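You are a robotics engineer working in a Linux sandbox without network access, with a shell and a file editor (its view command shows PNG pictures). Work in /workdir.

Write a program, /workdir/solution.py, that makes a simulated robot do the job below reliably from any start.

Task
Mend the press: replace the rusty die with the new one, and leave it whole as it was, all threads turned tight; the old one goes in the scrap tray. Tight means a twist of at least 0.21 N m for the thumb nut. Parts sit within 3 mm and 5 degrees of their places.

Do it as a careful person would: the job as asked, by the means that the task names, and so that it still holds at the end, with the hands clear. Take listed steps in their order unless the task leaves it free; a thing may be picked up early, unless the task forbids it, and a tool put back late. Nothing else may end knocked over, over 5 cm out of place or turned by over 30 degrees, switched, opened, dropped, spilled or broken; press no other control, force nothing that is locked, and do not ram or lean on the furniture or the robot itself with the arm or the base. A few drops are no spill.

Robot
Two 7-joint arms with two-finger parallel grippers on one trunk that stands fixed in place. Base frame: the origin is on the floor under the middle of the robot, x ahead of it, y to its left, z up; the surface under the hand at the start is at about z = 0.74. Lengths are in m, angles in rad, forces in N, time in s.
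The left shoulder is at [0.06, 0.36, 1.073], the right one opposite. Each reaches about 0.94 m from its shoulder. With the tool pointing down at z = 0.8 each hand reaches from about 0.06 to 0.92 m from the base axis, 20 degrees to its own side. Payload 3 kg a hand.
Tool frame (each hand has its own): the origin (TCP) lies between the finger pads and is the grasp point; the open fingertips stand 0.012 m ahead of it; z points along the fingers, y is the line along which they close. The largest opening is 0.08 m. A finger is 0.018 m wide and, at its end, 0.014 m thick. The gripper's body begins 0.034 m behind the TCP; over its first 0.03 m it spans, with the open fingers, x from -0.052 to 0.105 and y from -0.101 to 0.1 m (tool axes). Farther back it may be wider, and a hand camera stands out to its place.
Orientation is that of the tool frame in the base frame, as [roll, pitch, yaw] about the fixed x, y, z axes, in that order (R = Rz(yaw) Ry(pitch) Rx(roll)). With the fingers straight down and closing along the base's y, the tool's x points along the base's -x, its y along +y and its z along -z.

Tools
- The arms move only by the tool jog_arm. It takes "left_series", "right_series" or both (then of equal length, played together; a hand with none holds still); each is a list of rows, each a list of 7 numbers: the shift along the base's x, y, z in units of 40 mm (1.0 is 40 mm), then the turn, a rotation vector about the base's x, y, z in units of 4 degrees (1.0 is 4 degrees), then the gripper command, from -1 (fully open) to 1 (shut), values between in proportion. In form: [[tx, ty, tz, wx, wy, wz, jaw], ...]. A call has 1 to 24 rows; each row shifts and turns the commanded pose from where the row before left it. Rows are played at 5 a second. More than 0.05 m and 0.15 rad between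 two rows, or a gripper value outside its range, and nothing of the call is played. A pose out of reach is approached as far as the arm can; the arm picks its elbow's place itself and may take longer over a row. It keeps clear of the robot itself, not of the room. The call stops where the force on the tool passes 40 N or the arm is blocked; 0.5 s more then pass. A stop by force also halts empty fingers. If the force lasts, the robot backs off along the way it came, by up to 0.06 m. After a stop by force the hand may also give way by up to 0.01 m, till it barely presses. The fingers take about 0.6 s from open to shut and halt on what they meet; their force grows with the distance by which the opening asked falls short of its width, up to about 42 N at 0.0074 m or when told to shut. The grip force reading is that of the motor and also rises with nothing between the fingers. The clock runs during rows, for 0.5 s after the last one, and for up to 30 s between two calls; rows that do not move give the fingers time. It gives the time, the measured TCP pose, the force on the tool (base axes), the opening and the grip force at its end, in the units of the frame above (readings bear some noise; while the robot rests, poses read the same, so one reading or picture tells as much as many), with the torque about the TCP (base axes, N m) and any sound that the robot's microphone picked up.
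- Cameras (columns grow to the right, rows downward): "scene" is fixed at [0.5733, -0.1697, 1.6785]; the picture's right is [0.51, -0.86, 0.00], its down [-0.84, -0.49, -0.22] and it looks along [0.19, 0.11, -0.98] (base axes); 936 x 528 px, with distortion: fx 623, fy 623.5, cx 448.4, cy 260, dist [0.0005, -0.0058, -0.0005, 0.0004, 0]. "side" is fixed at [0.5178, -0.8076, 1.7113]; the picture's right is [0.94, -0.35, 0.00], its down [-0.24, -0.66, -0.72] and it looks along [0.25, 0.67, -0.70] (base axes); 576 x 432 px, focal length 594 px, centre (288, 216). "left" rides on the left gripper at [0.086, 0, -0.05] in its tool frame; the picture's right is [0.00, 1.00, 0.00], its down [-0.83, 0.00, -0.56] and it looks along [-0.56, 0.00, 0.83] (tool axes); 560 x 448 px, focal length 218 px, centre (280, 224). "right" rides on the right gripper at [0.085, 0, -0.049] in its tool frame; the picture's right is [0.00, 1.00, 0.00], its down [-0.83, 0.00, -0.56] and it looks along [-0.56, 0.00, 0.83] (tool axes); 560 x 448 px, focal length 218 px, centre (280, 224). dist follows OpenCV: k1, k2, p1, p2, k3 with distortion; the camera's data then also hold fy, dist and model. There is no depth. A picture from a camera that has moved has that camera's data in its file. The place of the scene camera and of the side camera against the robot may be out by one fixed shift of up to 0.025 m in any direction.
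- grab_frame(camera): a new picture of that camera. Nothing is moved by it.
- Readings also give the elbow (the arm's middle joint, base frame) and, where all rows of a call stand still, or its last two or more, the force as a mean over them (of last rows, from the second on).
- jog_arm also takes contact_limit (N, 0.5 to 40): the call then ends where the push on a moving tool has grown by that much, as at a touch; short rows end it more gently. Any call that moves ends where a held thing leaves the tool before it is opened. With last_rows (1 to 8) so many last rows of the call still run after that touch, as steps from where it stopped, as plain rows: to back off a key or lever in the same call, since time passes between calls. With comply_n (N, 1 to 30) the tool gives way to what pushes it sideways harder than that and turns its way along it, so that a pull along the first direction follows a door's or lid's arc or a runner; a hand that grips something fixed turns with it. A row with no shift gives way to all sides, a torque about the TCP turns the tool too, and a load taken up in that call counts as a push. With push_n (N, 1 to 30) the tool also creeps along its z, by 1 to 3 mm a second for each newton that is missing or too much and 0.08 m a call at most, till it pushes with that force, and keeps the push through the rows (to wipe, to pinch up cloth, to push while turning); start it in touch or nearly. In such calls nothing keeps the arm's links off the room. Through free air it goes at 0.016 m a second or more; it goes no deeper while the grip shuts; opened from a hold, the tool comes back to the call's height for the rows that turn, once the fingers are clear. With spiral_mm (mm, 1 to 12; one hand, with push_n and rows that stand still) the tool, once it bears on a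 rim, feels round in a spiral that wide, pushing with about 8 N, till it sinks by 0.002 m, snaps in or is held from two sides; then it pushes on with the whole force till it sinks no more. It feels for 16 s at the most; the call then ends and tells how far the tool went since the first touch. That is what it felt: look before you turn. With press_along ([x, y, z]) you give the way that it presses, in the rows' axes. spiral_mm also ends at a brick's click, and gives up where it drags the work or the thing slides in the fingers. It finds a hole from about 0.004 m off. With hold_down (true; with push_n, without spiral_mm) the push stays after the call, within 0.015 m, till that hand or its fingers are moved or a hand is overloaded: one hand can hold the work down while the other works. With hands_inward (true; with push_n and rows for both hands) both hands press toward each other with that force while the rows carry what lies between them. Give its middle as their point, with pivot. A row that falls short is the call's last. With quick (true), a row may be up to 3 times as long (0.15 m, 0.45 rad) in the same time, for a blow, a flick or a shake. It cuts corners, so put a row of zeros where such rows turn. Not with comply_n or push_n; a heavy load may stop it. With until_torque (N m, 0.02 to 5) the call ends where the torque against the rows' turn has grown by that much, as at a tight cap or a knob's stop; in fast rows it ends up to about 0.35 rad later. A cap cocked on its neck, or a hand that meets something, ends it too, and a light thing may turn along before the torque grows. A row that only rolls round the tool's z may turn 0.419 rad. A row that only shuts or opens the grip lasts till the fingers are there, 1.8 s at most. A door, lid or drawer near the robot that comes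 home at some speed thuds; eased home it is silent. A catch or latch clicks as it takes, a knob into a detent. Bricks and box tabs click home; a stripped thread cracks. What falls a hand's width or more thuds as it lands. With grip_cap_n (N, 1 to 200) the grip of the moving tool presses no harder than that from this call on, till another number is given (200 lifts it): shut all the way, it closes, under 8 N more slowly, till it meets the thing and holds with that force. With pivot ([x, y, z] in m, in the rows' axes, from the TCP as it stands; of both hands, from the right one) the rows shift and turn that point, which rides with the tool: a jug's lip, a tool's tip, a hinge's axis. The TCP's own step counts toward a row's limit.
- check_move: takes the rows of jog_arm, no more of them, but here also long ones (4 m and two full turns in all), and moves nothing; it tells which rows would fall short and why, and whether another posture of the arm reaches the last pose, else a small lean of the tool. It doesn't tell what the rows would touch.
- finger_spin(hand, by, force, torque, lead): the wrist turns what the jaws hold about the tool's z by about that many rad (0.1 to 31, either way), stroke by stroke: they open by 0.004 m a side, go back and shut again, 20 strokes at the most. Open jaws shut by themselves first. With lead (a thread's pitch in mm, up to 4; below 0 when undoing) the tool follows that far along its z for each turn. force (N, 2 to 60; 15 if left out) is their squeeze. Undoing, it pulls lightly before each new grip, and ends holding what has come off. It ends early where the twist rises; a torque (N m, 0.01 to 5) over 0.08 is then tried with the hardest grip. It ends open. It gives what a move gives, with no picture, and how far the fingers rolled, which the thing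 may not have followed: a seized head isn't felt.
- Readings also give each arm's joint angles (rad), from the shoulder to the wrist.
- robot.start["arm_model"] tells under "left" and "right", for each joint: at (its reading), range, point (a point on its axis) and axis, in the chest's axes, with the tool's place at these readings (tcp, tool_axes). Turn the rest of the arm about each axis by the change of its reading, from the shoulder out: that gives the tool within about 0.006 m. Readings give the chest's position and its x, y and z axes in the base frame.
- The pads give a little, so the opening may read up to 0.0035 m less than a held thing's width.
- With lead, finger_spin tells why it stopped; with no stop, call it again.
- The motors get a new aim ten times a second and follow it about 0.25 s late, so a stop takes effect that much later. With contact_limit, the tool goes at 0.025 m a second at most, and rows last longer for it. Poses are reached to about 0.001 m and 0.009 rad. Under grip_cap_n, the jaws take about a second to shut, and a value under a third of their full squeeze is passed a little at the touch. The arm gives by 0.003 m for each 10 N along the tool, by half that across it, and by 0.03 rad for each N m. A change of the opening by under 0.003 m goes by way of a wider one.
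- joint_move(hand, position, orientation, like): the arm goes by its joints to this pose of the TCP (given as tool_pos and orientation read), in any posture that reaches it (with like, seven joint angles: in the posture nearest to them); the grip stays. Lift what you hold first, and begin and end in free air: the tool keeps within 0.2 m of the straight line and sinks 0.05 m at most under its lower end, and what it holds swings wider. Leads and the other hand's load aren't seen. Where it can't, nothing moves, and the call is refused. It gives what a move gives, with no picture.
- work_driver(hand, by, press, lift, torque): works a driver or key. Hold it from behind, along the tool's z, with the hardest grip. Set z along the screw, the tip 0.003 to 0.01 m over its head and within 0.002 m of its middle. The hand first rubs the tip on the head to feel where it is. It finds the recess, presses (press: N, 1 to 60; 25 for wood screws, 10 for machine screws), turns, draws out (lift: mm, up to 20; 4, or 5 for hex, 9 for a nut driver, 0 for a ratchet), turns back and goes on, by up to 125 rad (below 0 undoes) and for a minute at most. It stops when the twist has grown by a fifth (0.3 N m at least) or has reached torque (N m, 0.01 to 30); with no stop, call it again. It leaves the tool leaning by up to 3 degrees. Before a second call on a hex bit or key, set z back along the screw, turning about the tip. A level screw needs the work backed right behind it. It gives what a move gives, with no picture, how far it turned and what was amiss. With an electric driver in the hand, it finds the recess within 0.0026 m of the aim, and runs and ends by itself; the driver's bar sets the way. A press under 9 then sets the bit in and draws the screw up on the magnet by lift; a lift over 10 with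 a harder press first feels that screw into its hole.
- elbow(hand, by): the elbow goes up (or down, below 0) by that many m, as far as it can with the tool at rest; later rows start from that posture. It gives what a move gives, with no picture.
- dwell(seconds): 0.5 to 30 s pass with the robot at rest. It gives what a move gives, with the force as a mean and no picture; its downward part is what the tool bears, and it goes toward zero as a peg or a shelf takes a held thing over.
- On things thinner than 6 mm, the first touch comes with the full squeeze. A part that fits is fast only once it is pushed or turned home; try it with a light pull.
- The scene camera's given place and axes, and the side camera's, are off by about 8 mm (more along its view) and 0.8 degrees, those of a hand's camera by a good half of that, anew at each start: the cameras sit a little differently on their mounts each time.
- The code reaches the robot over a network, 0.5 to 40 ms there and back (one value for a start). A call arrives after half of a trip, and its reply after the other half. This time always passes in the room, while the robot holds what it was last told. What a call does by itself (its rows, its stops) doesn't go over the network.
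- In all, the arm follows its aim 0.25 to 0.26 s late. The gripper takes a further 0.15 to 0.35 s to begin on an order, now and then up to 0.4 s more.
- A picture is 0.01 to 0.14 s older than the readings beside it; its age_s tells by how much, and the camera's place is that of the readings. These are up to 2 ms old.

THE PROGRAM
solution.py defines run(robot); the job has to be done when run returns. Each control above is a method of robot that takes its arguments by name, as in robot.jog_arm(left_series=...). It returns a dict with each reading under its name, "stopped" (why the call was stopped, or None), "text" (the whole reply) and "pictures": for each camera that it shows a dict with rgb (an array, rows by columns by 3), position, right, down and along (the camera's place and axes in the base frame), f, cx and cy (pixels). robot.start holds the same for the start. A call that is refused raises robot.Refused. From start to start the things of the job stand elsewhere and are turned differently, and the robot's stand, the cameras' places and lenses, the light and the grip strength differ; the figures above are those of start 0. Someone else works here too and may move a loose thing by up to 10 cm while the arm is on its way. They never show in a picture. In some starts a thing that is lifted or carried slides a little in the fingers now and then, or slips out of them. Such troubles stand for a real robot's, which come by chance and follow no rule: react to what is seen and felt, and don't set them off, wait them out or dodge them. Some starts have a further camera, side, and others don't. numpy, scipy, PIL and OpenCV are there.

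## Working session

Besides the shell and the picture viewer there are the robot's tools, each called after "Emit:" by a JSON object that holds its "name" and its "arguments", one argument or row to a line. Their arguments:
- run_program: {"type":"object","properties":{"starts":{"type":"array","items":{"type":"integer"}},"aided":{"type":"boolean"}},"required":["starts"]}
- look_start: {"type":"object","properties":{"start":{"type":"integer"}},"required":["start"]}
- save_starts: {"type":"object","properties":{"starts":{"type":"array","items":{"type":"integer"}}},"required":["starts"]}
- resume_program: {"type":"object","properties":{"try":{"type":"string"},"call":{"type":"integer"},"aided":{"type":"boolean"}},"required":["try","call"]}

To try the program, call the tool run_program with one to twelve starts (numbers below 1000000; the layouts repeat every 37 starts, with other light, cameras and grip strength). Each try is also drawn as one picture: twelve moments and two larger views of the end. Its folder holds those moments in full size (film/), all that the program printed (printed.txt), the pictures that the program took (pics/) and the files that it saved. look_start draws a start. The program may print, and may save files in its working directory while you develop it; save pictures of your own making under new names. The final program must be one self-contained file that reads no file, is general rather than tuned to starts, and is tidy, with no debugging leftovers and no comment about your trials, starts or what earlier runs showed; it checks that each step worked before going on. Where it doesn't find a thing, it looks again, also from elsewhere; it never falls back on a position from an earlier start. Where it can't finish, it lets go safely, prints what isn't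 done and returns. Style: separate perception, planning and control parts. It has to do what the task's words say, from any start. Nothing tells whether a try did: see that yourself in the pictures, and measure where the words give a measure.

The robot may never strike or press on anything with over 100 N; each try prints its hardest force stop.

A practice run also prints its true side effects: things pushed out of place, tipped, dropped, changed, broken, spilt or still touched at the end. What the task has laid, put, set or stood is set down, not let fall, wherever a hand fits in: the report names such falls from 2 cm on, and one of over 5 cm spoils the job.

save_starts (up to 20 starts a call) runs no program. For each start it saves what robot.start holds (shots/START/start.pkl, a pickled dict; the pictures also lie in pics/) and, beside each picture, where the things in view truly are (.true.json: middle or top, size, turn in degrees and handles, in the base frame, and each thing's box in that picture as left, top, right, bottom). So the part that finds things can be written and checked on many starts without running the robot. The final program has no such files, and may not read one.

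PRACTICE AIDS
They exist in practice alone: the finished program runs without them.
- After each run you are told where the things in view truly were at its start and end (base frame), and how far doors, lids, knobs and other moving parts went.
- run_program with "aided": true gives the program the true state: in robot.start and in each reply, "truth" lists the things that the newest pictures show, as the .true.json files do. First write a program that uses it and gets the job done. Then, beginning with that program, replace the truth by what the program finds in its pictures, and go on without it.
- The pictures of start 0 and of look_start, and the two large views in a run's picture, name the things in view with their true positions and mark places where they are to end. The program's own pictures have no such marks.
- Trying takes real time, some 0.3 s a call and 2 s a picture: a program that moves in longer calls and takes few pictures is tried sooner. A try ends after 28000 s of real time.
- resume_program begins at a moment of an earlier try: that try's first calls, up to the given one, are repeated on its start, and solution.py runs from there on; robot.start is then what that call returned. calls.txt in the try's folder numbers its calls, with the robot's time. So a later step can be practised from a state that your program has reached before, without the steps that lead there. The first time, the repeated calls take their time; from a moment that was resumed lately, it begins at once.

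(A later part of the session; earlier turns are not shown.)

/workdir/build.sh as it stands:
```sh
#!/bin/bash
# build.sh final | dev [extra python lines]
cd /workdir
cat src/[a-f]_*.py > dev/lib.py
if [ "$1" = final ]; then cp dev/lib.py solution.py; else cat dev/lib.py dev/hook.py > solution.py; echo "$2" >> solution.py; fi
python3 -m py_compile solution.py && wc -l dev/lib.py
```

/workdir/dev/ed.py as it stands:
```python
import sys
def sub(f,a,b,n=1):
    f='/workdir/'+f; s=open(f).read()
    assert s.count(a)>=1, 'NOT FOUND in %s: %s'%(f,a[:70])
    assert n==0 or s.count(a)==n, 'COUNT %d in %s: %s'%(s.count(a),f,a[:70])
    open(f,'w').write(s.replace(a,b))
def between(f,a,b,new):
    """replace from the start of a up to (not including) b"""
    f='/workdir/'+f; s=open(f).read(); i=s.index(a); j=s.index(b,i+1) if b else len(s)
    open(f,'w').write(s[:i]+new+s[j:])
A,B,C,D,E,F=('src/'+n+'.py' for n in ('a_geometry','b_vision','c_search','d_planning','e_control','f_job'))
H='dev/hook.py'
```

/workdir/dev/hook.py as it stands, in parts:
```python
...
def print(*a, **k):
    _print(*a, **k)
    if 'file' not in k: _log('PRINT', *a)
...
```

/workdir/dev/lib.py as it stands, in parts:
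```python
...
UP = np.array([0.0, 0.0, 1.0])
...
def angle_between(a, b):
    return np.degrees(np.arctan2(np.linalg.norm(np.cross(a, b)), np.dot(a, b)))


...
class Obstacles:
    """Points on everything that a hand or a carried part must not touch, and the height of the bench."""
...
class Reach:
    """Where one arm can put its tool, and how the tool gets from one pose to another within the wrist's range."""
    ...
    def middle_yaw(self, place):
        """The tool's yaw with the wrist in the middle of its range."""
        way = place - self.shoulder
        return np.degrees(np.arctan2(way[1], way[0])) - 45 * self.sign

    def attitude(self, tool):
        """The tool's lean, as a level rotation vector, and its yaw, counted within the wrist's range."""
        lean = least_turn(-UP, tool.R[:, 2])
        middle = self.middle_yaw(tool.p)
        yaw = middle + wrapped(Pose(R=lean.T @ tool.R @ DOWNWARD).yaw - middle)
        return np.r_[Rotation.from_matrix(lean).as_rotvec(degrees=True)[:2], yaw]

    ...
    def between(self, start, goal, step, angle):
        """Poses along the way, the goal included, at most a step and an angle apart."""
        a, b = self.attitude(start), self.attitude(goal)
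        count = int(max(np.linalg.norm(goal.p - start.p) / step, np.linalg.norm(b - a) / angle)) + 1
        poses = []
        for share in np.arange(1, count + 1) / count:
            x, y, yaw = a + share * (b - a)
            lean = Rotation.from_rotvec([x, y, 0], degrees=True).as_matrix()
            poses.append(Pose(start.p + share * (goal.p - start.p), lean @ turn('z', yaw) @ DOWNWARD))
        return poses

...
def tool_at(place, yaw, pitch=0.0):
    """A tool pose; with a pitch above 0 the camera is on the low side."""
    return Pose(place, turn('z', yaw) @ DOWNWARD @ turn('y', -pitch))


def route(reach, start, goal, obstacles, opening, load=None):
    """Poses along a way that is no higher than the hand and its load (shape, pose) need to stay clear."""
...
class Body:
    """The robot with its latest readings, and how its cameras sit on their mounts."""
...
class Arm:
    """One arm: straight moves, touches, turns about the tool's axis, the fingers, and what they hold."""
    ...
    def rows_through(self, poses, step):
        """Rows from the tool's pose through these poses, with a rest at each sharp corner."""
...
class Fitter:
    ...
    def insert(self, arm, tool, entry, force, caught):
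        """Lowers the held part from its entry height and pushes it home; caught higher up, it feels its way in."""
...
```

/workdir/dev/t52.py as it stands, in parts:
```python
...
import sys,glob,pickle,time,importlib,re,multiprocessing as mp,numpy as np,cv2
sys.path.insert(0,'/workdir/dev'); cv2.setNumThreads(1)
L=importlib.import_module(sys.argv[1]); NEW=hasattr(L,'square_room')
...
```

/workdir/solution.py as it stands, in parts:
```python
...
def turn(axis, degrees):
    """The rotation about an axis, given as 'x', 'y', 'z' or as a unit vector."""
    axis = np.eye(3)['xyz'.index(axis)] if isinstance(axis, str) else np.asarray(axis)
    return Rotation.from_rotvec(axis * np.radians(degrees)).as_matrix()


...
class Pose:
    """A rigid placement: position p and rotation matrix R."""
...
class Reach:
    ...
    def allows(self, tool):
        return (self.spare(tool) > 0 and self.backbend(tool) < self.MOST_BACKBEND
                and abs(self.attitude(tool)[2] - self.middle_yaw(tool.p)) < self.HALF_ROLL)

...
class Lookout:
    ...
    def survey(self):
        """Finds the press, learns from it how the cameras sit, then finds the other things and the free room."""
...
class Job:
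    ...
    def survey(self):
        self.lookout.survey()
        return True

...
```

View /workdir/runs/059_start1161/film.png

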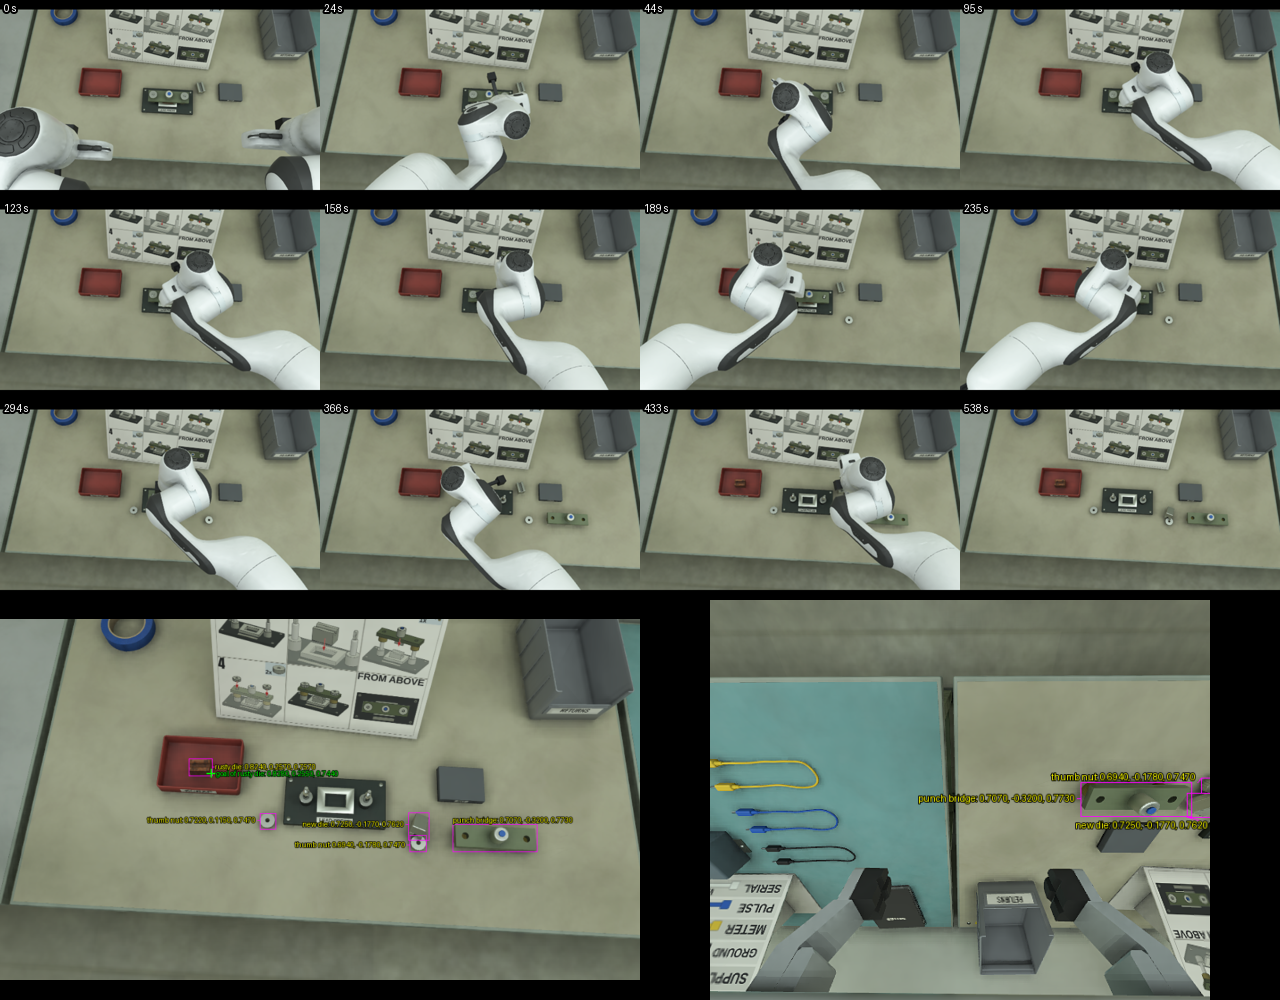

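```bash
cd /workdir && tail -32 runs/059_start1161/calls.txt | tr '\n' ';'; echo; grep -l "refused" runs/*/printed.txt; cd dev && cat > t56.py <<'E'
from util import *
rng=np.random.default_rng(0)
class FakeArm(Arm):
    def __init__(s,side): s.side=side; s.reach=Reach(side); s.asked=0.04; s.t=None
    tool=property(lambda s:s.t)
obs=Obstacles(np.array([[0,0,2.0]]),0.74)
for most in (10,20,30,40,52):
    worst=0; over=0; shift=0; N=400; rows_n=0
    for k in range(N):
        a=FakeArm('right')
        def pose():
            p=np.array([rng.uniform(.65,.85),rng.uniform(-.4,.1),rng.uniform(.78,.9)])
            return tool_at(p,a.reach.middle_yaw(p)+rng.uniform(-140,140),rng.uniform(-most,most))
        a.t=pose(); g=pose()
        poses=route(a.reach,a.t,g,obs,0.04) if k%2 else [g]
        rows=np.array(a.rows_through(poses,0.045)); m=np.radians(4*np.linalg.norm(rows[:,3:6],axis=1)).max()
        worst=max(worst,m); over+=m>0.15; shift=max(shift,0.04*np.linalg.norm(rows[:,:3],axis=1).max()); rows_n+=len(rows)
    print('lean up to',most,'worst turn %.3f rad'%worst,'moves over the limit',over,'of',N,'worst shift %.3f'%shift,'rows',rows_n)
E
python3 t56.py
```

```text
237 473.4 s jog_arm;238 475.3 s jog_arm;239 475.4 s grab_frame;240 478.8 s jog_arm;241 478.8 s grab_frame;242 486.5 s jog_arm;243 486.5 s grab_frame;244 489.3 s jog_arm;245 489.3 s grab_frame;246 492.5 s jog_arm;247 492.5 s grab_frame;248 499.8 s jog_arm;249 499.8 s grab_frame;250 501.6 s jog_arm;251 501.6 s grab_frame;252 506.2 s jog_arm;253 506.2 s grab_frame;254 507.2 s jog_arm;255 509.3 s jog_arm;256 510.0 s jog_arm;257 510.7 s jog_arm;258 511.9 s jog_arm;259 513.2 s jog_arm;260 515.0 s jog_arm;261 516.9 s jog_arm;262 518.9 s jog_arm;263 520.3 s jog_arm;264 525.7 s jog_arm;265 531.0 s jog_arm;266 533.2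 s jog_arm;267 534.3 s jog_arm;268 538.2 s jog_arm;
runs/059_start1161/printed.txt
lean up to 10 worst turn 0.142 rad moves over the limit 0 of 400 worst shift 0.045 rows 5444
lean up to 20 worst turn 0.143 rad moves over the limit 0 of 400 worst shift 0.045 rows 5815
lean up to 30 worst turn 0.147 rad moves over the limit 0 of 400 worst shift 0.045 rows 5690
lean up to 40 worst turn 0.152 rad moves over the limit 2 of 400 worst shift 0.045 rows 5832
lean up to 52 worst turn 0.156 rad moves over the limit 4 of 400 worst shift 0.045 rows 5587
```

```bash
cd /workdir && python3 - <<'E'
import sys; sys.path.insert(0,'/workdir/dev')
from ed import *
sub(D,'''        count = int(max(np.linalg.norm(goal.p - start.p) / step, np.linalg.norm(b - a) / angle)) + 1
''','''        most_lean = np.radians(max(np.linalg.norm(a[:2]), np.linalg.norm(b[:2])))
        swing = np.linalg.norm(b - a) * np.sqrt(1 + most_lean / 2)      # a leaning tool's two turns partly add up
        count = int(max(np.linalg.norm(goal.p - start.p) / step, swing / angle)) + 1
''')
E
awk 'length>120{print FILENAME": "FNR}' src/*.py; ./build.sh final && cp solution.py dev/final_v6.py && (cd dev && sed -i 's/N=400/N=1200/; s/(10,20,30,40,52)/(20,40,52,65)/' t56.py && python3 t56.py)
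cat dev/lib.py > solution.py; cat >> solution.py <<'E'

def run(robot):
    body = Body(robot)
    for side in ('left', 'right'):
        arm = Arm(body, side)
        print(side, arm.tool.p.round(3), 'lean', angle_between(arm.tool.R[:, 2], -UP).round(), 'attitude', arm.reach.attitude(arm.tool).round(), 'opening', arm.opening)
E
```

```text
2169 dev/lib.py
lean up to 20 worst turn 0.140 rad moves over the limit 0 of 1200 worst shift 0.045 rows 17712
lean up to 40 worst turn 0.140 rad moves over the limit 0 of 1200 worst shift 0.045 rows 18312
lean up to 52 worst turn 0.139 rad moves over the limit 0 of 1200 worst shift 0.045 rows 20112
lean up to 65 worst turn 0.136 rad moves over the limit 0 of 1200 worst shift 0.045 rows 21891
```

Emit:
{"name": "resume_program", "arguments": {
  "try": "059_start1161",
  "call": 259
}}

```text
start 1161: the program ran to its end; ended at 513 s after 0 calls; force stops 0; side effects: former die is still touched; picture: runs/061_start1161/film.png
truly, at the start (base frame, m): new die middle [0.829, -0.144, 0.753], turned -166.0 degrees; punch bridge middle [0.768, -0.015, 0.807], turned -90.0 degrees; thumb nut middle [0.768, 0.043, 0.815], turned -90.0 degrees; thumb nut middle [0.768, -0.073, 0.815], turned -90.0 degrees; rusty die middle [0.768, -0.015, 0.765], turned -90.0 degrees; former scrap top [0.828, 0.255, 0.744], turned -90.0 degrees; kitting block middle [0.818, -0.265, 0.749], turned -90.0 degrees
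truly, at the end (base frame, m): new die middle [0.731, -0.179, 0.783], turned 159.0 degrees; punch bridge middle [0.707, -0.32, 0.773], turned -90.0 degrees; thumb nut middle [0.722, 0.115, 0.747], turned -34.0 degrees; thumb nut middle [0.694, -0.178, 0.747], turned -61.0 degrees; rusty die middle [0.824, 0.257, 0.757], turned -87.0 degrees; former scrap top [0.828, 0.255, 0.744], turned -90.0 degrees; kitting block middle [0.818, -0.265, 0.749], turned -90.0 degrees; press leaflet middle [1.024, 0.024, 0.873], turned -94.0 degrees; scrap tray middle [0.828, 0.255, 0.756], turned -90.0 degrees
left [0.621 0.6   0.988] lean 0.0 attitude [0. 0. 0.] opening 0.08
right [ 0.723 -0.176  0.794] lean 30.0 attitude [-11. -28. -21.] opening 0.0261
```

```bash
cd /workdir && ./build.sh dev "STAGES=[0]
def EXPERIMENT(job):
    job.survey(); _pickle.dump(_state(job), open('survey.pkl', 'wb'))"
```

```text
2169 dev/lib.py
```

Emit:
{"name": "run_program", "arguments": {
  "starts": [1161],
  "aided": true
}}

```text
start 1161: the program ran to its end; ended at 53 s after 27 calls; force stops 0; side effects: none; picture: runs/062_start1161/film.png
truly, at the start (base frame, m): new die middle [0.829, -0.144, 0.753], turned -166.0 degrees; punch bridge middle [0.768, -0.015, 0.807], turned -90.0 degrees; thumb nut middle [0.768, 0.043, 0.815], turned -90.0 degrees; thumb nut middle [0.768, -0.073, 0.815], turned -90.0 degrees; rusty die middle [0.768, -0.015, 0.765], turned -90.0 degrees; former scrap top [0.828, 0.255, 0.744], turned -90.0 degrees; kitting block middle [0.818, -0.265, 0.749], turned -90.0 degrees
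truly, at the end (base frame, m): new die middle [0.829, -0.144, 0.753], turned -166.0 degrees; punch bridge middle [0.768, -0.015, 0.807], turned -90.0 degrees; thumb nut middle [0.768, 0.043, 0.815], turned -90.0 degrees; thumb nut middle [0.768, -0.073, 0.815], turned -90.0 degrees; rusty die middle [0.768, -0.015, 0.765], turned -90.0 degrees; former scrap top [0.828, 0.255, 0.744], turned -90.0 degrees; press leaflet middle [1.024, 0.024, 0.873], turned -94.0 degrees; kitting block middle [0.818, -0.265, 0.749], turned -90.0 degrees; scrap tray middle [0.828, 0.255, 0.756], turned -90.0 degrees
```

```bash
cd /workdir && cd dev && python3 - <<'E'
from util import *
st=pickle.load(open('/workdir/runs/062_start1161/survey.pkl','rb')); T=st['things']; print(list(T))
T['bridge']=(np.array([0.707,-0.32,0.773]),np.eye(3),True)
T['left thumb nut']=(np.array([0.722,0.115,0.747]),np.eye(3),True)
T['right thumb nut']=(np.array([0.694,-0.178,0.747]),np.eye(3),True)
T['rusty die']=(np.array([0.824,0.257,0.757]),np.eye(3),True)
T['new die']=(np.array([0.731,-0.179,0.753]),np.eye(3),False)
pickle.dump(st,open('/workdir/dev/state1161.pkl','wb'))
E
cd .. && cat dev/final_v5.py dev/hook.py > solution.py && echo "RESUME='/workdir/dev/state1161.pkl'; STAGES=[7]" >> solution.py
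```

```text
['press', 'scrap tray', 'kitting block', 'right thumb nut', 'left thumb nut', 'bridge', 'rusty die', 'new die']
```

Emit:
{"name": "resume_program", "arguments": {
  "try": "059_start1161",
  "call": 251,
  "aided": true
}}

```text
start 1161: the program ran to its end; ended at 713 s after 119 calls; force stops 0; side effects: none; picture: runs/063_start1161/film.png
truly, at the start (base frame, m): new die middle [0.829, -0.144, 0.753], turned -166.0 degrees; punch bridge middle [0.768, -0.015, 0.807], turned -90.0 degrees; thumb nut middle [0.768, 0.043, 0.815], turned -90.0 degrees; thumb nut middle [0.768, -0.073, 0.815], turned -90.0 degrees; rusty die middle [0.768, -0.015, 0.765], turned -90.0 degrees; former scrap top [0.828, 0.255, 0.744], turned -90.0 degrees; kitting block middle [0.818, -0.265, 0.749], turned -90.0 degrees
truly, at the end (base frame, m): new die middle [0.768, -0.016, 0.765], turned -90.0 degrees; punch bridge middle [0.707, -0.32, 0.773], turned -90.0 degrees; thumb nut middle [0.722, 0.115, 0.747], turned -34.0 degrees; thumb nut middle [0.694, -0.178, 0.747], turned -61.0 degrees; rusty die middle [0.824, 0.257, 0.757], turned -87.0 degrees; former scrap top [0.828, 0.255, 0.744], turned -90.0 degrees
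Trouble: the new die slipped out of the fingers.
Trouble: the new die slipped out of the fingers.
Done: the new die is in, both nuts are tight, and the rusty die is in the scrap tray.
```

```bash
cd /workdir/dev && cat > t57.py <<'E'
import importlib, numpy as np
from scipy.spatial.transform import Rotation
for name in ('final_v5','final_v6'):
    L=importlib.import_module(name)
    class FakeArm(L.Arm):
        def __init__(s,side): s.side=side; s.reach=L.Reach(side); s.asked=0.0; s.t=None
        tool=property(lambda s:s.t)
    a=FakeArm('right'); a.t=L.Pose((0.723,-0.176,0.794),Rotation.from_rotvec([-11,-28,0],degrees=True).as_matrix()@L.turn('z',-21)@L.DOWNWARD)
    obs=L.Obstacles(np.array([[0,0,2.0]]),0.74); over=[]; n=0; worst=0
    for yaw in range(-180,180,20):
        for pitch in (-52,-48,-44,-40):
            g=L.tool_at(np.array([0.76,-0.2,0.79]),-21+yaw,pitch)
            if not a.reach.allows(g): continue
            rows=np.array(a.rows_through(L.route(a.reach,a.t,g,obs,0.026),0.025)); t=np.radians(4*np.linalg.norm(rows[:,3:6],axis=1)); n+=1; worst=max(worst,t.max())
            if t.max()>0.15: over.append((yaw,pitch,'row %d'%(np.argmax(t>0.15)+1)))
    print(name,n,'moves, worst %.3f rad, over the limit:'%worst,over)
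E
python3 t57.py; cd .. && ./build.sh final && cmp solution.py dev/final_v6.py && echo "solution.py = v6"
```

```text
final_v5 30 moves, worst 0.150 rad, over the limit: [(100, -44, 'row 1')]
final_v6 30 moves, worst 0.129 rad, over the limit: []
2169 dev/lib.py
solution.py = v6
```

Emit:
{"name": "run_program", "arguments": {
  "starts": [1171,1172,1173,1174,1175,1176,1177,1178,1179,1180,1181,1182]
}}

```text
start 1171: the program ran to its end; ended at 412 s after 172 calls; force stops 0; side effects: former nut1 on the floor; picture: runs/064_start1171/film.png
truly, at the start (base frame, m): new die middle [0.841, -0.222, 0.753], turned -4.0 degrees; punch bridge middle [0.768, -0.215, 0.807], turned -90.0 degrees; thumb nut middle [0.768, -0.157, 0.815], turned -90.0 degrees; thumb nut middle [0.768, -0.273, 0.815], turned -90.0 degrees; rusty die middle [0.768, -0.215, 0.765], turned -90.0 degrees; former scrap top [0.828, 0.055, 0.744], turned -90.0 degrees; kitting block middle [0.818, -0.465, 0.749], turned -90.0 degrees
truly, at the end (base frame, m): new die middle [0.841, -0.222, 0.753], turned -4.0 degrees; punch bridge middle [0.768, -0.215, 0.807], turned -90.0 degrees; thumb nut middle [0.768, -0.157, 0.815], turned -90.0 degrees; rusty die middle [0.768, -0.215, 0.765], turned -90.0 degrees; former scrap top [0.828, 0.055, 0.744], turned -90.0 degrees; kitting block middle [0.818, -0.465, 0.749], turned -90.0 degrees
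Trouble: the right thumb nut slipped out of the fingers.
Stopped: the right thumb nut is not to be seen within reach. Not done: take the right thumb nut off; take the left thumb nut off; set the bridge aside; set the right thumb nut aside; set the left thumb nut aside; put the rusty die in the scrap tray; fit the new die; put the bridge back; screw the right thumb nut on tight; screw the left thumb nut on tight.

start 1172: the program ran to its end; ended at 665 s after 365 calls; force stops 0; side effects: none; picture: runs/064_start1172/film.png
truly, at the start (base frame, m): new die middle [0.851, 0.02, 0.753], turned -92.0 degrees; punch bridge middle [0.768, -0.015, 0.807], turned -90.0 degrees; thumb nut middle [0.768, 0.043, 0.815], turned -90.0 degrees; thumb nut middle [0.768, -0.073, 0.815], turned -90.0 degrees; rusty die middle [0.768, -0.015, 0.765], turned -90.0 degrees; former scrap top [0.828, 0.255, 0.744], turned -90.0 degrees; kitting block middle [0.818, -0.265, 0.749], turned -90.0 degrees; scrap tray middle [0.828, 0.255, 0.756], turned -90.0 degrees
truly, at the end (base frame, m): new die middle [0.768, -0.015, 0.765], turned -90.0 degrees; punch bridge middle [0.768, -0.015, 0.807], turned -90.0 degrees; thumb nut middle [0.768, 0.043, 0.815], turned -94.0 degrees; thumb nut middle [0.768, -0.073, 0.815], turned -91.0 degrees; rusty die middle [0.827, 0.256, 0.757], turned -90.0 degrees; former scrap top [0.828, 0.255, 0.744], turned -90.0 degrees
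Done: the new die is in, both nuts are tight, and the rusty die is in the scrap tray.

start 1173: the program ran to its end; ended at 651 s after 365 calls; force stops 0; side effects: none; picture: runs/064_start1173/film.png
truly, at the start (base frame, m): new die middle [0.675, 0.032, 0.753], turned -33.0 degrees; punch bridge middle [0.768, -0.015, 0.807], turned -90.0 degrees; thumb nut middle [0.768, 0.043, 0.815], turned -90.0 degrees; thumb nut middle [0.768, -0.073, 0.815], turned -90.0 degrees; rusty die middle [0.768, -0.015, 0.765], turned -90.0 degrees; former scrap top [0.828, 0.255, 0.744], turned -90.0 degrees; scrap tray middle [0.828, 0.255, 0.756], turned -90.0 degrees
truly, at the end (base frame, m): new die middle [0.768, -0.016, 0.765], turned 90.0 degrees; punch bridge middle [0.768, -0.015, 0.807], turned -90.0 degrees; thumb nut middle [0.768, 0.043, 0.815], turned -61.0 degrees; thumb nut middle [0.768, -0.073, 0.815], turned -93.0 degrees; rusty die middle [0.829, 0.256, 0.757], turned -51.0 degrees; former scrap top [0.828, 0.255, 0.744], turned -90.0 degrees
Done: the new die is in, both nuts are tight, and the rusty die is in the scrap tray.

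start 1174: the program ran to its end; ended at 632 s after 356 calls; force stops 0; side effects: none; picture: runs/064_start1174/film.png
truly, at the start (base frame, m): new die middle [0.676, -0.101, 0.753], turned -151.0 degrees; punch bridge middle [0.768, -0.015, 0.807], turned -90.0 degrees; thumb nut middle [0.768, 0.043, 0.815], turned -90.0 degrees; thumb nut middle [0.768, -0.073, 0.815], turned -90.0 degrees; rusty die middle [0.768, -0.015, 0.765], turned -90.0 degrees; former scrap top [0.828, 0.255, 0.744], turned -90.0 degrees; kitting block middle [0.818, -0.265, 0.749], turned -90.0 degrees; scrap tray middle [0.828, 0.255, 0.756], turned -90.0 degrees
truly, at the end (base frame, m): new die middle [0.768, -0.015, 0.765], turned -90.0 degrees; punch bridge middle [0.768, -0.015, 0.807], turned -90.0 degrees; thumb nut middle [0.768, 0.043, 0.815], turned -51.0 degrees; thumb nut middle [0.768, -0.073, 0.815], turned -31.0 degrees; rusty die middle [0.826, 0.254, 0.757], turned -130.0 degrees; former scrap top [0.828, 0.255, 0.744], turned -90.0 degrees
Done: the new die is in, both nuts are tight, and the rusty die is in the scrap tray.

start 1175: the program ran to its end; ended at 858 s after 470 calls; force stops 0; side effects: none; picture: runs/064_start1175/film.png
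truly, at the start (base frame, m): new die middle [0.878, -0.184, 0.753], turned 57.0 degrees; punch bridge middle [0.768, -0.015, 0.807], turned -90.0 degrees; thumb nut middle [0.768, 0.043, 0.815], turned -90.0 degrees; thumb nut middle [0.768, -0.073, 0.815], turned -90.0 degrees; rusty die middle [0.768, -0.015, 0.765], turned -90.0 degrees; former scrap top [0.828, 0.255, 0.744], turned -90.0 degrees; kitting block middle [0.818, -0.265, 0.749], turned -90.0 degrees
truly, at the end (base frame, m): new die middle [0.768, -0.016, 0.765], turned 90.0 degrees; punch bridge middle [0.768, -0.015, 0.807], turned -90.0 degrees; thumb nut middle [0.768, 0.043, 0.815], turned -123.0 degrees; thumb nut middle [0.768, -0.073, 0.815], turned -152.0 degrees; rusty die middle [0.822, 0.256, 0.757], turned 83.0 degrees; former scrap top [0.828, 0.255, 0.744], turned -90.0 degrees
Trouble: the rusty die slipped out of the fingers.
Trouble: the new die slipped out of the fingers.
Trouble: the right thumb nut slipped out of the fingers.
Done: the new die is in, both nuts are tight, and the rusty die is in the scrap tray.

start 1176: the program ran to its end; ended at 833 s after 479 calls; force stops 0; side effects: none; picture: runs/064_start1176/film.png
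truly, at the start (base frame, m): new die middle [0.885, -0.254, 0.753], turned 46.0 degrees; punch bridge middle [0.768, -0.015, 0.807], turned -90.0 degrees; thumb nut middle [0.768, 0.043, 0.815], turned -90.0 degrees; thumb nut middle [0.768, -0.073, 0.815], turned -90.0 degrees; rusty die middle [0.768, -0.015, 0.765], turned -90.0 degrees; former scrap top [0.828, 0.255, 0.744], turned -90.0 degrees; scrap tray middle [0.828, 0.255, 0.756], turned -90.0 degrees
truly, at the end (base frame, m): new die middle [0.768, -0.015, 0.765], turned 90.0 degrees; punch bridge middle [0.768, -0.015, 0.807], turned -90.0 degrees; thumb nut middle [0.768, 0.043, 0.815], turned 115.0 degrees; thumb nut middle [0.768, -0.073, 0.815], turned -91.0 degrees; rusty die middle [0.828, 0.254, 0.757], turned -90.0 degrees; former scrap top [0.828, 0.255, 0.744], turned -90.0 degrees
Trouble: the bridge slipped out of the fingers.
Trouble: the right thumb nut slipped out of the fingers.
Trouble: the left thumb nut slipped out of the fingers.
Done: the new die is in, both nuts are tight, and the rusty die is in the scrap tray.

start 1177: the program ran to its end; ended at 674 s after 380 calls; force stops 0; side effects: none; picture: runs/064_start1177/film.png
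truly, at the start (base frame, m): new die middle [0.687, -0.126, 0.753], turned -118.0 degrees; punch bridge middle [0.768, -0.015, 0.807], turned -90.0 degrees; thumb nut middle [0.768, 0.043, 0.815], turned -90.0 degrees; thumb nut middle [0.768, -0.073, 0.815], turned -90.0 degrees; rusty die middle [0.768, -0.015, 0.765], turned -90.0 degrees; former scrap top [0.828, 0.255, 0.744], turned -90.0 degrees
truly, at the end (base frame, m): new die middle [0.768, -0.015, 0.765], turned -90.0 degrees; punch bridge middle [0.768, -0.015, 0.807], turned -90.0 degrees; thumb nut middle [0.768, 0.043, 0.815], turned -64.0 degrees; thumb nut middle [0.768, -0.073, 0.815], turned -165.0 degrees; rusty die middle [0.828, 0.255, 0.757], turned -90.0 degrees; former scrap top [0.828, 0.255, 0.744], turned -90.0 degrees
Done: the new die is in, both nuts are tight, and the rusty die is in the scrap tray.

start 1178: the program ran to its end; ended at 672 s after 363 calls; force stops 0; side effects: none; picture: runs/064_start1178/film.png
truly, at the start (base frame, m): new die middle [0.837, -0.037, 0.76], turned -35.0 degrees; punch bridge middle [0.768, -0.115, 0.807], turned -90.0 degrees; thumb nut middle [0.768, -0.057, 0.815], turned -90.0 degrees; thumb nut middle [0.768, -0.173, 0.815], turned -90.0 degrees; rusty die middle [0.768, -0.115, 0.765], turned -90.0 degrees; former scrap top [0.828, 0.155, 0.744], turned -90.0 degrees
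truly, at the end (base frame, m): new die middle [0.768, -0.116, 0.765], turned 90.0 degrees; punch bridge middle [0.768, -0.115, 0.807], turned -90.0 degrees; thumb nut middle [0.768, -0.057, 0.815], turned -12.0 degrees; thumb nut middle [0.768, -0.173, 0.815], turned -33.0 degrees; rusty die middle [0.827, 0.156, 0.757], turned -90.0 degrees; former scrap top [0.828, 0.155, 0.744], turned -90.0 degrees; kitting block middle [0.818, -0.365, 0.749], turned -90.0 degrees
Trouble: the fingers shut to 46 mm, not to 40 mm.
Done: the new die is in, both nuts are tight, and the rusty die is in the scrap tray.

start 1179: the program ran to its end; ended at 709 s after 388 calls; force stops 0; side effects: none; picture: runs/064_start1179/film.png
truly, at the start (base frame, m): new die middle [0.703, -0.173, 0.753], turned -151.0 degrees; punch bridge middle [0.768, -0.015, 0.807], turned -90.0 degrees; thumb nut middle [0.768, 0.043, 0.815], turned -90.0 degrees; thumb nut middle [0.768, -0.073, 0.815], turned -90.0 degrees; rusty die middle [0.768, -0.015, 0.765], turned -90.0 degrees; former scrap top [0.828, 0.255, 0.744], turned -90.0 degrees; scrap tray middle [0.828, 0.255, 0.756], turned -90.0 degrees; kitting block middle [0.818, -0.265, 0.749], turned -90.0 degrees
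truly, at the end (base frame, m): new die middle [0.768, -0.015, 0.765], turned -90.0 degrees; punch bridge middle [0.768, -0.015, 0.807], turned -90.0 degrees; thumb nut middle [0.768, 0.043, 0.815], turned -77.0 degrees; thumb nut middle [0.768, -0.073, 0.815], turned -112.0 degrees; rusty die middle [0.827, 0.255, 0.757], turned -89.0 degrees; former scrap top [0.828, 0.255, 0.744], turned -90.0 degrees
Trouble: the rusty die is not where it was.
Done: the new die is in, both nuts are tight, and the rusty die is in the scrap tray.

start 1180: the program ran to its end; ended at 706 s after 414 calls; force stops 0; side effects: none; picture: runs/064_start1180/film.png
truly, at the start (base frame, m): new die middle [0.861, -0.182, 0.753], turned 24.0 degrees; punch bridge middle [0.768, -0.065, 0.807], turned -90.0 degrees; thumb nut middle [0.768, -0.007, 0.815], turned -90.0 degrees; thumb nut middle [0.768, -0.123, 0.815], turned -90.0 degrees; rusty die middle [0.768, -0.065, 0.765], turned -90.0 degrees; former scrap top [0.828, 0.205, 0.744], turned -90.0 degrees; scrap tray middle [0.828, 0.205, 0.756], turned -90.0 degrees; kitting block middle [0.818, -0.315, 0.749], turned -90.0 degrees
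truly, at the end (base frame, m): new die middle [0.768, -0.065, 0.765], turned 90.0 degrees; punch bridge middle [0.768, -0.065, 0.807], turned -90.0 degrees; thumb nut middle [0.768, -0.007, 0.815], turned -16.0 degrees; thumb nut middle [0.768, -0.123, 0.815], turned -38.0 degrees; rusty die middle [0.829, 0.206, 0.757], turned -90.0 degrees; former scrap top [0.828, 0.205, 0.744], turned -90.0 degrees; kitting block middle [0.818, -0.315, 0.749], turned -90.0 degrees
Done: the new die is in, both nuts are tight, and the rusty die is in the scrap tray.

start 1181: the program ran to its end; ended at 670 s after 368 calls; force stops 0; side effects: none; picture: runs/064_start1181/film.png
truly, at the start (base frame, m): new die middle [0.822, -0.147, 0.753], turned 159.0 degrees; punch bridge middle [0.768, -0.015, 0.807], turned -90.0 degrees; thumb nut middle [0.768, 0.043, 0.815], turned -90.0 degrees; thumb nut middle [0.768, -0.073, 0.815], turned -90.0 degrees; rusty die middle [0.768, -0.015, 0.765], turned -90.0 degrees; former scrap top [0.828, 0.255, 0.744], turned -90.0 degrees; kitting block middle [0.818, -0.265, 0.749], turned -90.0 degrees; scrap tray middle [0.828, 0.255, 0.756], turned -90.0 degrees
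truly, at the end (base frame, m): new die middle [0.768, -0.015, 0.765], turned -90.0 degrees; punch bridge middle [0.768, -0.015, 0.807], turned -90.0 degrees; thumb nut middle [0.768, 0.043, 0.815], turned -20.0 degrees; thumb nut middle [0.768, -0.073, 0.815], turned -63.0 degrees; rusty die middle [0.828, 0.257, 0.757], turned -49.0 degrees; former scrap top [0.828, 0.255, 0.744], turned -90.0 degrees
Trouble: the left thumb nut is not where it was.
Done: the new die is in, both nuts are tight, and the rusty die is in the scrap tray.

start 1182: the program ran to its end; ended at 646 s after 361 calls; force stops 0; side effects: none; picture: runs/064_start1182/film.png
truly, at the start (base frame, m): new die middle [0.825, -0.153, 0.771], turned 55.0 degrees; punch bridge middle [0.768, 0.035, 0.807], turned -90.0 degrees; thumb nut middle [0.768, 0.093, 0.815], turned -90.0 degrees; thumb nut middle [0.768, -0.023, 0.815], turned -90.0 degrees; rusty die middle [0.768, 0.035, 0.765], turned -90.0 degrees; former scrap top [0.828, 0.305, 0.744], turned -90.0 degrees; kitting block middle [0.849, -0.117, 0.749], turned -73.0 degrees; scrap tray middle [0.828, 0.305, 0.756], turned -90.0 degrees
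truly, at the end (base frame, m): new die middle [0.768, 0.034, 0.765], turned -90.0 degrees; punch bridge middle [0.768, 0.035, 0.807], turned -90.0 degrees; thumb nut middle [0.768, 0.093, 0.815], turned -40.0 degrees; thumb nut middle [0.768, -0.023, 0.815], turned -35.0 degrees; rusty die middle [0.829, 0.307, 0.757], turned -90.0 degrees; former scrap top [0.828, 0.305, 0.744], turned -90.0 degrees; scrap tray middle [0.828, 0.305, 0.756], turned -90.0 degrees
Done: the new die is in, both nuts are tight, and the rusty die is in the scrap tray.
```

Emit:
{"name": "run_program", "arguments": {
  "starts": [1183,1184,1185,1186,1187,1188,1189,1190,1191,1192,1193,1194]
}}

```text
start 1183: the program ran to its end; ended at 757 s after 412 calls; force stops 0; side effects: none; picture: runs/065_start1183/film.png
truly, at the start (base frame, m): new die middle [0.809, -0.07, 0.753], turned 4.0 degrees; punch bridge middle [0.768, 0.085, 0.807], turned -90.0 degrees; thumb nut middle [0.768, 0.143, 0.815], turned -90.0 degrees; thumb nut middle [0.768, 0.027, 0.815], turned -90.0 degrees; rusty die middle [0.768, 0.085, 0.765], turned -90.0 degrees; former scrap top [0.828, 0.355, 0.744], turned -90.0 degrees; kitting block middle [0.818, -0.165, 0.749], turned -90.0 degrees
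truly, at the end (base frame, m): new die middle [0.768, 0.085, 0.765], turned -90.0 degrees; punch bridge middle [0.768, 0.085, 0.807], turned -90.0 degrees; thumb nut middle [0.768, 0.143, 0.815], turned -134.0 degrees; thumb nut middle [0.768, 0.027, 0.815], turned -38.0 degrees; rusty die middle [0.829, 0.355, 0.757], turned -91.0 degrees; former scrap top [0.828, 0.355, 0.744], turned -90.0 degrees; scrap tray middle [0.828, 0.355, 0.756], turned -90.0 degrees
Trouble: the new die slipped out of the fingers.
Done: the new die is in, both nuts are tight, and the rusty die is in the scrap tray.

start 1184: the program ran to its end; ended at 811 s after 432 calls; force stops 0; side effects: none; picture: runs/065_start1184/film.png
truly, at the start (base frame, m): new die middle [0.838, -0.217, 0.758], turned -125.0 degrees; punch bridge middle [0.768, -0.115, 0.807], turned -90.0 degrees; thumb nut middle [0.768, -0.057, 0.815], turned -90.0 degrees; thumb nut middle [0.768, -0.173, 0.815], turned -90.0 degrees; rusty die middle [0.768, -0.115, 0.765], turned -90.0 degrees; former scrap top [0.828, 0.155, 0.744], turned -90.0 degrees; scrap tray middle [0.828, 0.155, 0.756], turned -90.0 degrees; kitting block middle [0.818, -0.365, 0.749], turned -90.0 degrees
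truly, at the end (base frame, m): new die middle [0.768, -0.115, 0.765], turned -90.0 degrees; punch bridge middle [0.768, -0.116, 0.807], turned -90.0 degrees; thumb nut middle [0.768, -0.057, 0.815], turned -78.0 degrees; thumb nut middle [0.768, -0.173, 0.815], turned -39.0 degrees; rusty die middle [0.827, 0.158, 0.757], turned -90.0 degrees; former scrap top [0.828, 0.155, 0.744], turned -90.0 degrees; kitting block middle [0.818, -0.365, 0.749], turned -90.0 degrees
Trouble: the bridge slipped out of the fingers.
Trouble: the new die slipped out of the fingers.
Done: the new die is in, both nuts are tight, and the rusty die is in the scrap tray.

start 1185: the program ran to its end; ended at 649 s after 360 calls; force stops 0; side effects: none; picture: runs/065_start1185/film.png
truly, at the start (base frame, m): new die middle [0.699, -0.163, 0.753], turned 63.0 degrees; punch bridge middle [0.768, -0.015, 0.807], turned -90.0 degrees; thumb nut middle [0.768, 0.043, 0.815], turned -90.0 degrees; thumb nut middle [0.768, -0.073, 0.815], turned -90.0 degrees; rusty die middle [0.768, -0.015, 0.765], turned -90.0 degrees; former scrap top [0.828, 0.255, 0.744], turned -90.0 degrees; kitting block middle [0.818, -0.265, 0.749], turned -90.0 degrees; scrap tray middle [0.828, 0.255, 0.756], turned -90.0 degrees
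truly, at the end (base frame, m): new die middle [0.768, -0.015, 0.765], turned 90.0 degrees; punch bridge middle [0.768, -0.015, 0.807], turned -90.0 degrees; thumb nut middle [0.768, 0.043, 0.815], turned -81.0 degrees; thumb nut middle [0.768, -0.073, 0.815], turned -46.0 degrees; rusty die middle [0.829, 0.256, 0.757], turned -50.0 degrees; former scrap top [0.828, 0.255, 0.744], turned -90.0 degrees
Trouble: the right thumb nut slipped out of the fingers.
Done: the new die is in, both nuts are tight, and the rusty die is in the scrap tray.

start 1186: the program ran to its end; ended at 452 s after 216 calls; force stops 0; side effects: none; picture: runs/065_start1186/film.png
truly, at the start (base frame, m): new die middle [0.742, -0.233, 0.771], turned -89.0 degrees; punch bridge middle [0.768, 0.035, 0.807], turned -90.0 degrees; thumb nut middle [0.768, 0.093, 0.815], turned -90.0 degrees; thumb nut middle [0.768, -0.023, 0.815], turned -90.0 degrees; rusty die middle [0.768, 0.035, 0.765], turned -90.0 degrees; former scrap top [0.828, 0.305, 0.744], turned -90.0 degrees; kitting block middle [0.767, -0.196, 0.749], turned -98.0 degrees
truly, at the end (base frame, m): new die middle [0.742, -0.233, 0.771], turned -89.0 degrees; punch bridge middle [0.697, 0.33, 0.773], turned -90.0 degrees; thumb nut middle [0.708, 0.2, 0.747], turned -60.0 degrees; thumb nut middle [0.929, 0.003, 0.75], turned 99.0 degrees; rusty die middle [0.768, 0.035, 0.765], turned -90.0 degrees; former scrap top [0.828, 0.305, 0.744], turned -90.0 degrees; scrap tray middle [0.828, 0.305, 0.756], turned -90.0 degrees
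Trouble: the right thumb nut slipped out of the fingers.
Trouble: the right thumb nut lay where no hand could take it.
Trouble: the right thumb nut lay where no hand could take it.
Trouble: the right thumb nut lay where no hand could take it.
Trouble: the right thumb nut lay where no hand could take it.
Trouble: the right thumb nut lay where no hand could take it.
Trouble: the right thumb nut lay where no hand could take it.
Trouble: the right thumb nut lay where no hand could take it.
Trouble: the right thumb nut lay where no hand could take it.
Trouble: the right thumb nut lay where no hand could take it.
Trouble: the right thumb nut lay where no hand could take it.
Trouble: the right thumb nut lay where no hand could take it.
Trouble: the right thumb nut lay where no hand could take it.
Stopped: the same stage went wrong again and again. Not done: set the right thumb nut aside; set the left thumb nut aside; put the rusty die in the scrap tray; fit the new die; put the bridge back; screw the right thumb nut on tight; screw the left thumb nut on tight.

start 1187: the program ran to its end; ended at 650 s after 358 calls; force stops 0; side effects: none; picture: runs/065_start1187/film.png
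truly, at the start (base frame, m): new die middle [0.726, -0.265, 0.753], turned -34.0 degrees; punch bridge middle [0.768, -0.115, 0.807], turned -90.0 degrees; thumb nut middle [0.768, -0.057, 0.815], turned -90.0 degrees; thumb nut middle [0.768, -0.173, 0.815], turned -90.0 degrees; rusty die middle [0.768, -0.115, 0.765], turned -90.0 degrees; former scrap top [0.828, 0.155, 0.744], turned -90.0 degrees; scrap tray middle [0.828, 0.155, 0.756], turned -90.0 degrees
truly, at the end (base frame, m): new die middle [0.768, -0.116, 0.765], turned -90.0 degrees; punch bridge middle [0.768, -0.115, 0.807], turned -90.0 degrees; thumb nut middle [0.768, -0.057, 0.815], turned -83.0 degrees; thumb nut middle [0.768, -0.173, 0.815], turned -114.0 degrees; rusty die middle [0.827, 0.154, 0.757], turned -90.0 degrees; former scrap top [0.828, 0.155, 0.744], turned -90.0 degrees; kitting block middle [0.818, -0.365, 0.749], turned -90.0 degrees
Done: the new die is in, both nuts are tight, and the rusty die is in the scrap tray.

start 1188: the program ran to its end; ended at 734 s after 395 calls; force stops 0; side effects: none; picture: runs/065_start1188/film.png
truly, at the start (base frame, m): new die middle [0.676, -0.063, 0.753], turned 25.0 degrees; punch bridge middle [0.768, 0.035, 0.807], turned -90.0 degrees; thumb nut middle [0.768, 0.093, 0.815], turned -90.0 degrees; thumb nut middle [0.768, -0.023, 0.815], turned -90.0 degrees; rusty die middle [0.768, 0.035, 0.765], turned -90.0 degrees; former scrap top [0.828, 0.305, 0.744], turned -90.0 degrees; kitting block middle [0.818, -0.215, 0.749], turned -90.0 degrees
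truly, at the end (base frame, m): new die middle [0.768, 0.035, 0.765], turned -90.0 degrees; punch bridge middle [0.768, 0.034, 0.807], turned -90.0 degrees; thumb nut middle [0.768, 0.093, 0.815], turned -28.0 degrees; thumb nut middle [0.768, -0.023, 0.815], turned -103.0 degrees; rusty die middle [0.828, 0.304, 0.757], turned -90.0 degrees; former scrap top [0.828, 0.305, 0.744], turned -90.0 degrees; scrap tray middle [0.828, 0.305, 0.756], turned -90.0 degrees
Trouble: the rusty die slipped out of the fingers.
Trouble: the right thumb nut slipped out of the fingers.
Trouble: the left thumb nut is not where it was.
Done: the new die is in, both nuts are tight, and the rusty die is in the scrap tray.

start 1189: the program ran to its end; ended at 667 s after 366 calls; force stops 0; side effects: none; picture: runs/065_start1189/film.png
truly, at the start (base frame, m): new die middle [0.862, 0.002, 0.753], turned 91.0 degrees; punch bridge middle [0.768, -0.065, 0.807], turned -90.0 degrees; thumb nut middle [0.768, -0.007, 0.815], turned -90.0 degrees; thumb nut middle [0.768, -0.123, 0.815], turned -90.0 degrees; rusty die middle [0.768, -0.065, 0.765], turned -90.0 degrees; former scrap top [0.828, 0.205, 0.744], turned -90.0 degrees; scrap tray middle [0.828, 0.205, 0.756], turned -90.0 degrees; kitting block middle [0.818, -0.315, 0.749], turned -90.0 degrees
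truly, at the end (base frame, m): new die middle [0.768, -0.066, 0.765], turned -90.0 degrees; punch bridge middle [0.768, -0.065, 0.807], turned -90.0 degrees; thumb nut middle [0.768, -0.007, 0.815], turned -118.0 degrees; thumb nut middle [0.768, -0.123, 0.815], turned -103.0 degrees; rusty die middle [0.828, 0.207, 0.757], turned -90.0 degrees; former scrap top [0.828, 0.205, 0.744], turned -90.0 degrees; kitting block middle [0.818, -0.315, 0.749], turned -90.0 degrees
Done: the new die is in, both nuts are tight, and the rusty die is in the scrap tray.

start 1190: the program ran to its end; ended at 656 s after 363 calls; force stops 0; side effects: none; picture: runs/065_start1190/film.png
truly, at the start (base frame, m): new die middle [0.876, -0.146, 0.753], turned 53.0 degrees; punch bridge middle [0.768, -0.115, 0.807], turned -90.0 degrees; thumb nut middle [0.768, -0.057, 0.815], turned -90.0 degrees; thumb nut middle [0.768, -0.173, 0.815], turned -90.0 degrees; rusty die middle [0.768, -0.115, 0.765], turned -90.0 degrees; former scrap top [0.828, 0.155, 0.744], turned -90.0 degrees; kitting block middle [0.818, -0.365, 0.749], turned -90.0 degrees; scrap tray middle [0.828, 0.155, 0.756], turned -90.0 degrees
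truly, at the end (base frame, m): new die middle [0.768, -0.115, 0.765], turned 90.0 degrees; punch bridge middle [0.768, -0.115, 0.807], turned -90.0 degrees; thumb nut middle [0.768, -0.057, 0.815], turned -79.0 degrees; thumb nut middle [0.768, -0.173, 0.815], turned -33.0 degrees; rusty die middle [0.828, 0.156, 0.757], turned -90.0 degrees; former scrap top [0.828, 0.155, 0.744], turned -90.0 degrees; kitting block middle [0.818, -0.365, 0.749], turned -90.0 degrees
Done: the new die is in, both nuts are tight, and the rusty die is in the scrap tray.

start 1191: the program ran to its end; ended at 653 s after 344 calls; force stops 0; side effects: none; picture: runs/065_start1191/film.png
truly, at the start (base frame, m): new die middle [0.693, -0.142, 0.753], turned 30.0 degrees; punch bridge middle [0.768, 0.035, 0.807], turned -90.0 degrees; thumb nut middle [0.768, 0.093, 0.815], turned -90.0 degrees; thumb nut middle [0.768, -0.023, 0.815], turned -90.0 degrees; rusty die middle [0.768, 0.035, 0.765], turned -90.0 degrees; former scrap top [0.828, 0.305, 0.744], turned -90.0 degrees; scrap tray middle [0.828, 0.305, 0.756], turned -90.0 degrees
truly, at the end (base frame, m): new die middle [0.768, 0.035, 0.765], turned -90.0 degrees; punch bridge middle [0.768, 0.035, 0.807], turned -90.0 degrees; thumb nut middle [0.768, 0.093, 0.815], turned -117.0 degrees; thumb nut middle [0.768, -0.023, 0.815], turned -111.0 degrees; rusty die middle [0.826, 0.305, 0.757], turned -90.0 degrees; former scrap top [0.828, 0.305, 0.744], turned -90.0 degrees; scrap tray middle [0.828, 0.305, 0.756], turned -90.0 degrees
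Done: the new die is in, both nuts are tight, and the rusty die is in the scrap tray.

start 1192: the program ran to its end; ended at 709 s after 383 calls; force stops 0; side effects: none; picture: runs/065_start1192/film.png
truly, at the start (base frame, m): new die middle [0.8, -0.148, 0.753], turned 13.0 degrees; punch bridge middle [0.768, -0.015, 0.807], turned -90.0 degrees; thumb nut middle [0.768, 0.043, 0.815], turned -90.0 degrees; thumb nut middle [0.768, -0.073, 0.815], turned -90.0 degrees; rusty die middle [0.768, -0.015, 0.765], turned -90.0 degrees; former scrap top [0.828, 0.255, 0.744], turned -90.0 degrees; kitting block middle [0.818, -0.265, 0.749], turned -90.0 degrees; scrap tray middle [0.828, 0.255, 0.756], turned -90.0 degrees
truly, at the end (base frame, m): new die middle [0.768, -0.015, 0.765], turned 90.0 degrees; punch bridge middle [0.768, -0.015, 0.807], turned -90.0 degrees; thumb nut middle [0.768, 0.043, 0.815], turned -95.0 degrees; thumb nut middle [0.768, -0.073, 0.815], turned -94.0 degrees; rusty die middle [0.829, 0.256, 0.757], turned -90.0 degrees; former scrap top [0.828, 0.255, 0.744], turned -90.0 degrees
Done: the new die is in, both nuts are tight, and the rusty die is in the scrap tray.

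start 1193: the program ran to its end; ended at 619 s after 326 calls; force stops 0; side effects: none; picture: runs/065_start1193/film.png
truly, at the start (base frame, m): new die middle [0.671, -0.03, 0.753], turned -122.0 degrees; punch bridge middle [0.768, 0.035, 0.807], turned -90.0 degrees; thumb nut middle [0.768, 0.093, 0.815], turned -90.0 degrees; thumb nut middle [0.768, -0.023, 0.815], turned -90.0 degrees; rusty die middle [0.768, 0.035, 0.765], turned -90.0 degrees; former scrap top [0.828, 0.305, 0.744], turned -90.0 degrees; kitting block middle [0.818, -0.215, 0.749], turned -90.0 degrees
truly, at the end (base frame, m): new die middle [0.768, 0.034, 0.765], turned 90.0 degrees; punch bridge middle [0.768, 0.035, 0.807], turned -90.0 degrees; thumb nut middle [0.768, 0.093, 0.815], turned -63.0 degrees; thumb nut middle [0.768, -0.023, 0.815], turned -33.0 degrees; rusty die middle [0.828, 0.305, 0.757], turned -90.0 degrees; former scrap top [0.828, 0.305, 0.744], turned -90.0 degrees; scrap tray middle [0.828, 0.305, 0.756], turned -90.0 degrees
Done: the new die is in, both nuts are tight, and the rusty die is in the scrap tray.

start 1194: the program ran to its end; ended at 662 s after 362 calls; force stops 0; side effects: none; picture: runs/065_start1194/film.png
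truly, at the start (base frame, m): new die middle [0.718, -0.231, 0.753], turned -98.0 degrees; punch bridge middle [0.768, -0.065, 0.807], turned -90.0 degrees; thumb nut middle [0.768, -0.007, 0.815], turned -90.0 degrees; thumb nut middle [0.768, -0.123, 0.815], turned -90.0 degrees; rusty die middle [0.768, -0.065, 0.765], turned -90.0 degrees; former scrap top [0.828, 0.205, 0.744], turned -90.0 degrees; scrap tray middle [0.828, 0.205, 0.756], turned -90.0 degrees
truly, at the end (base frame, m): new die middle [0.768, -0.065, 0.765], turned -90.0 degrees; punch bridge middle [0.768, -0.065, 0.807], turned -90.0 degrees; thumb nut middle [0.768, -0.007, 0.815], turned -13.0 degrees; thumb nut middle [0.768, -0.123, 0.815], turned -112.0 degrees; rusty die middle [0.828, 0.205, 0.757], turned -90.0 degrees; former scrap top [0.828, 0.205, 0.744], turned -90.0 degrees; kitting block middle [0.818, -0.315, 0.749], turned -90.0 degrees
Trouble: the bridge slipped out of the fingers.
Done: the new die is in, both nuts are tight, and the rusty die is in the scrap tray.
```

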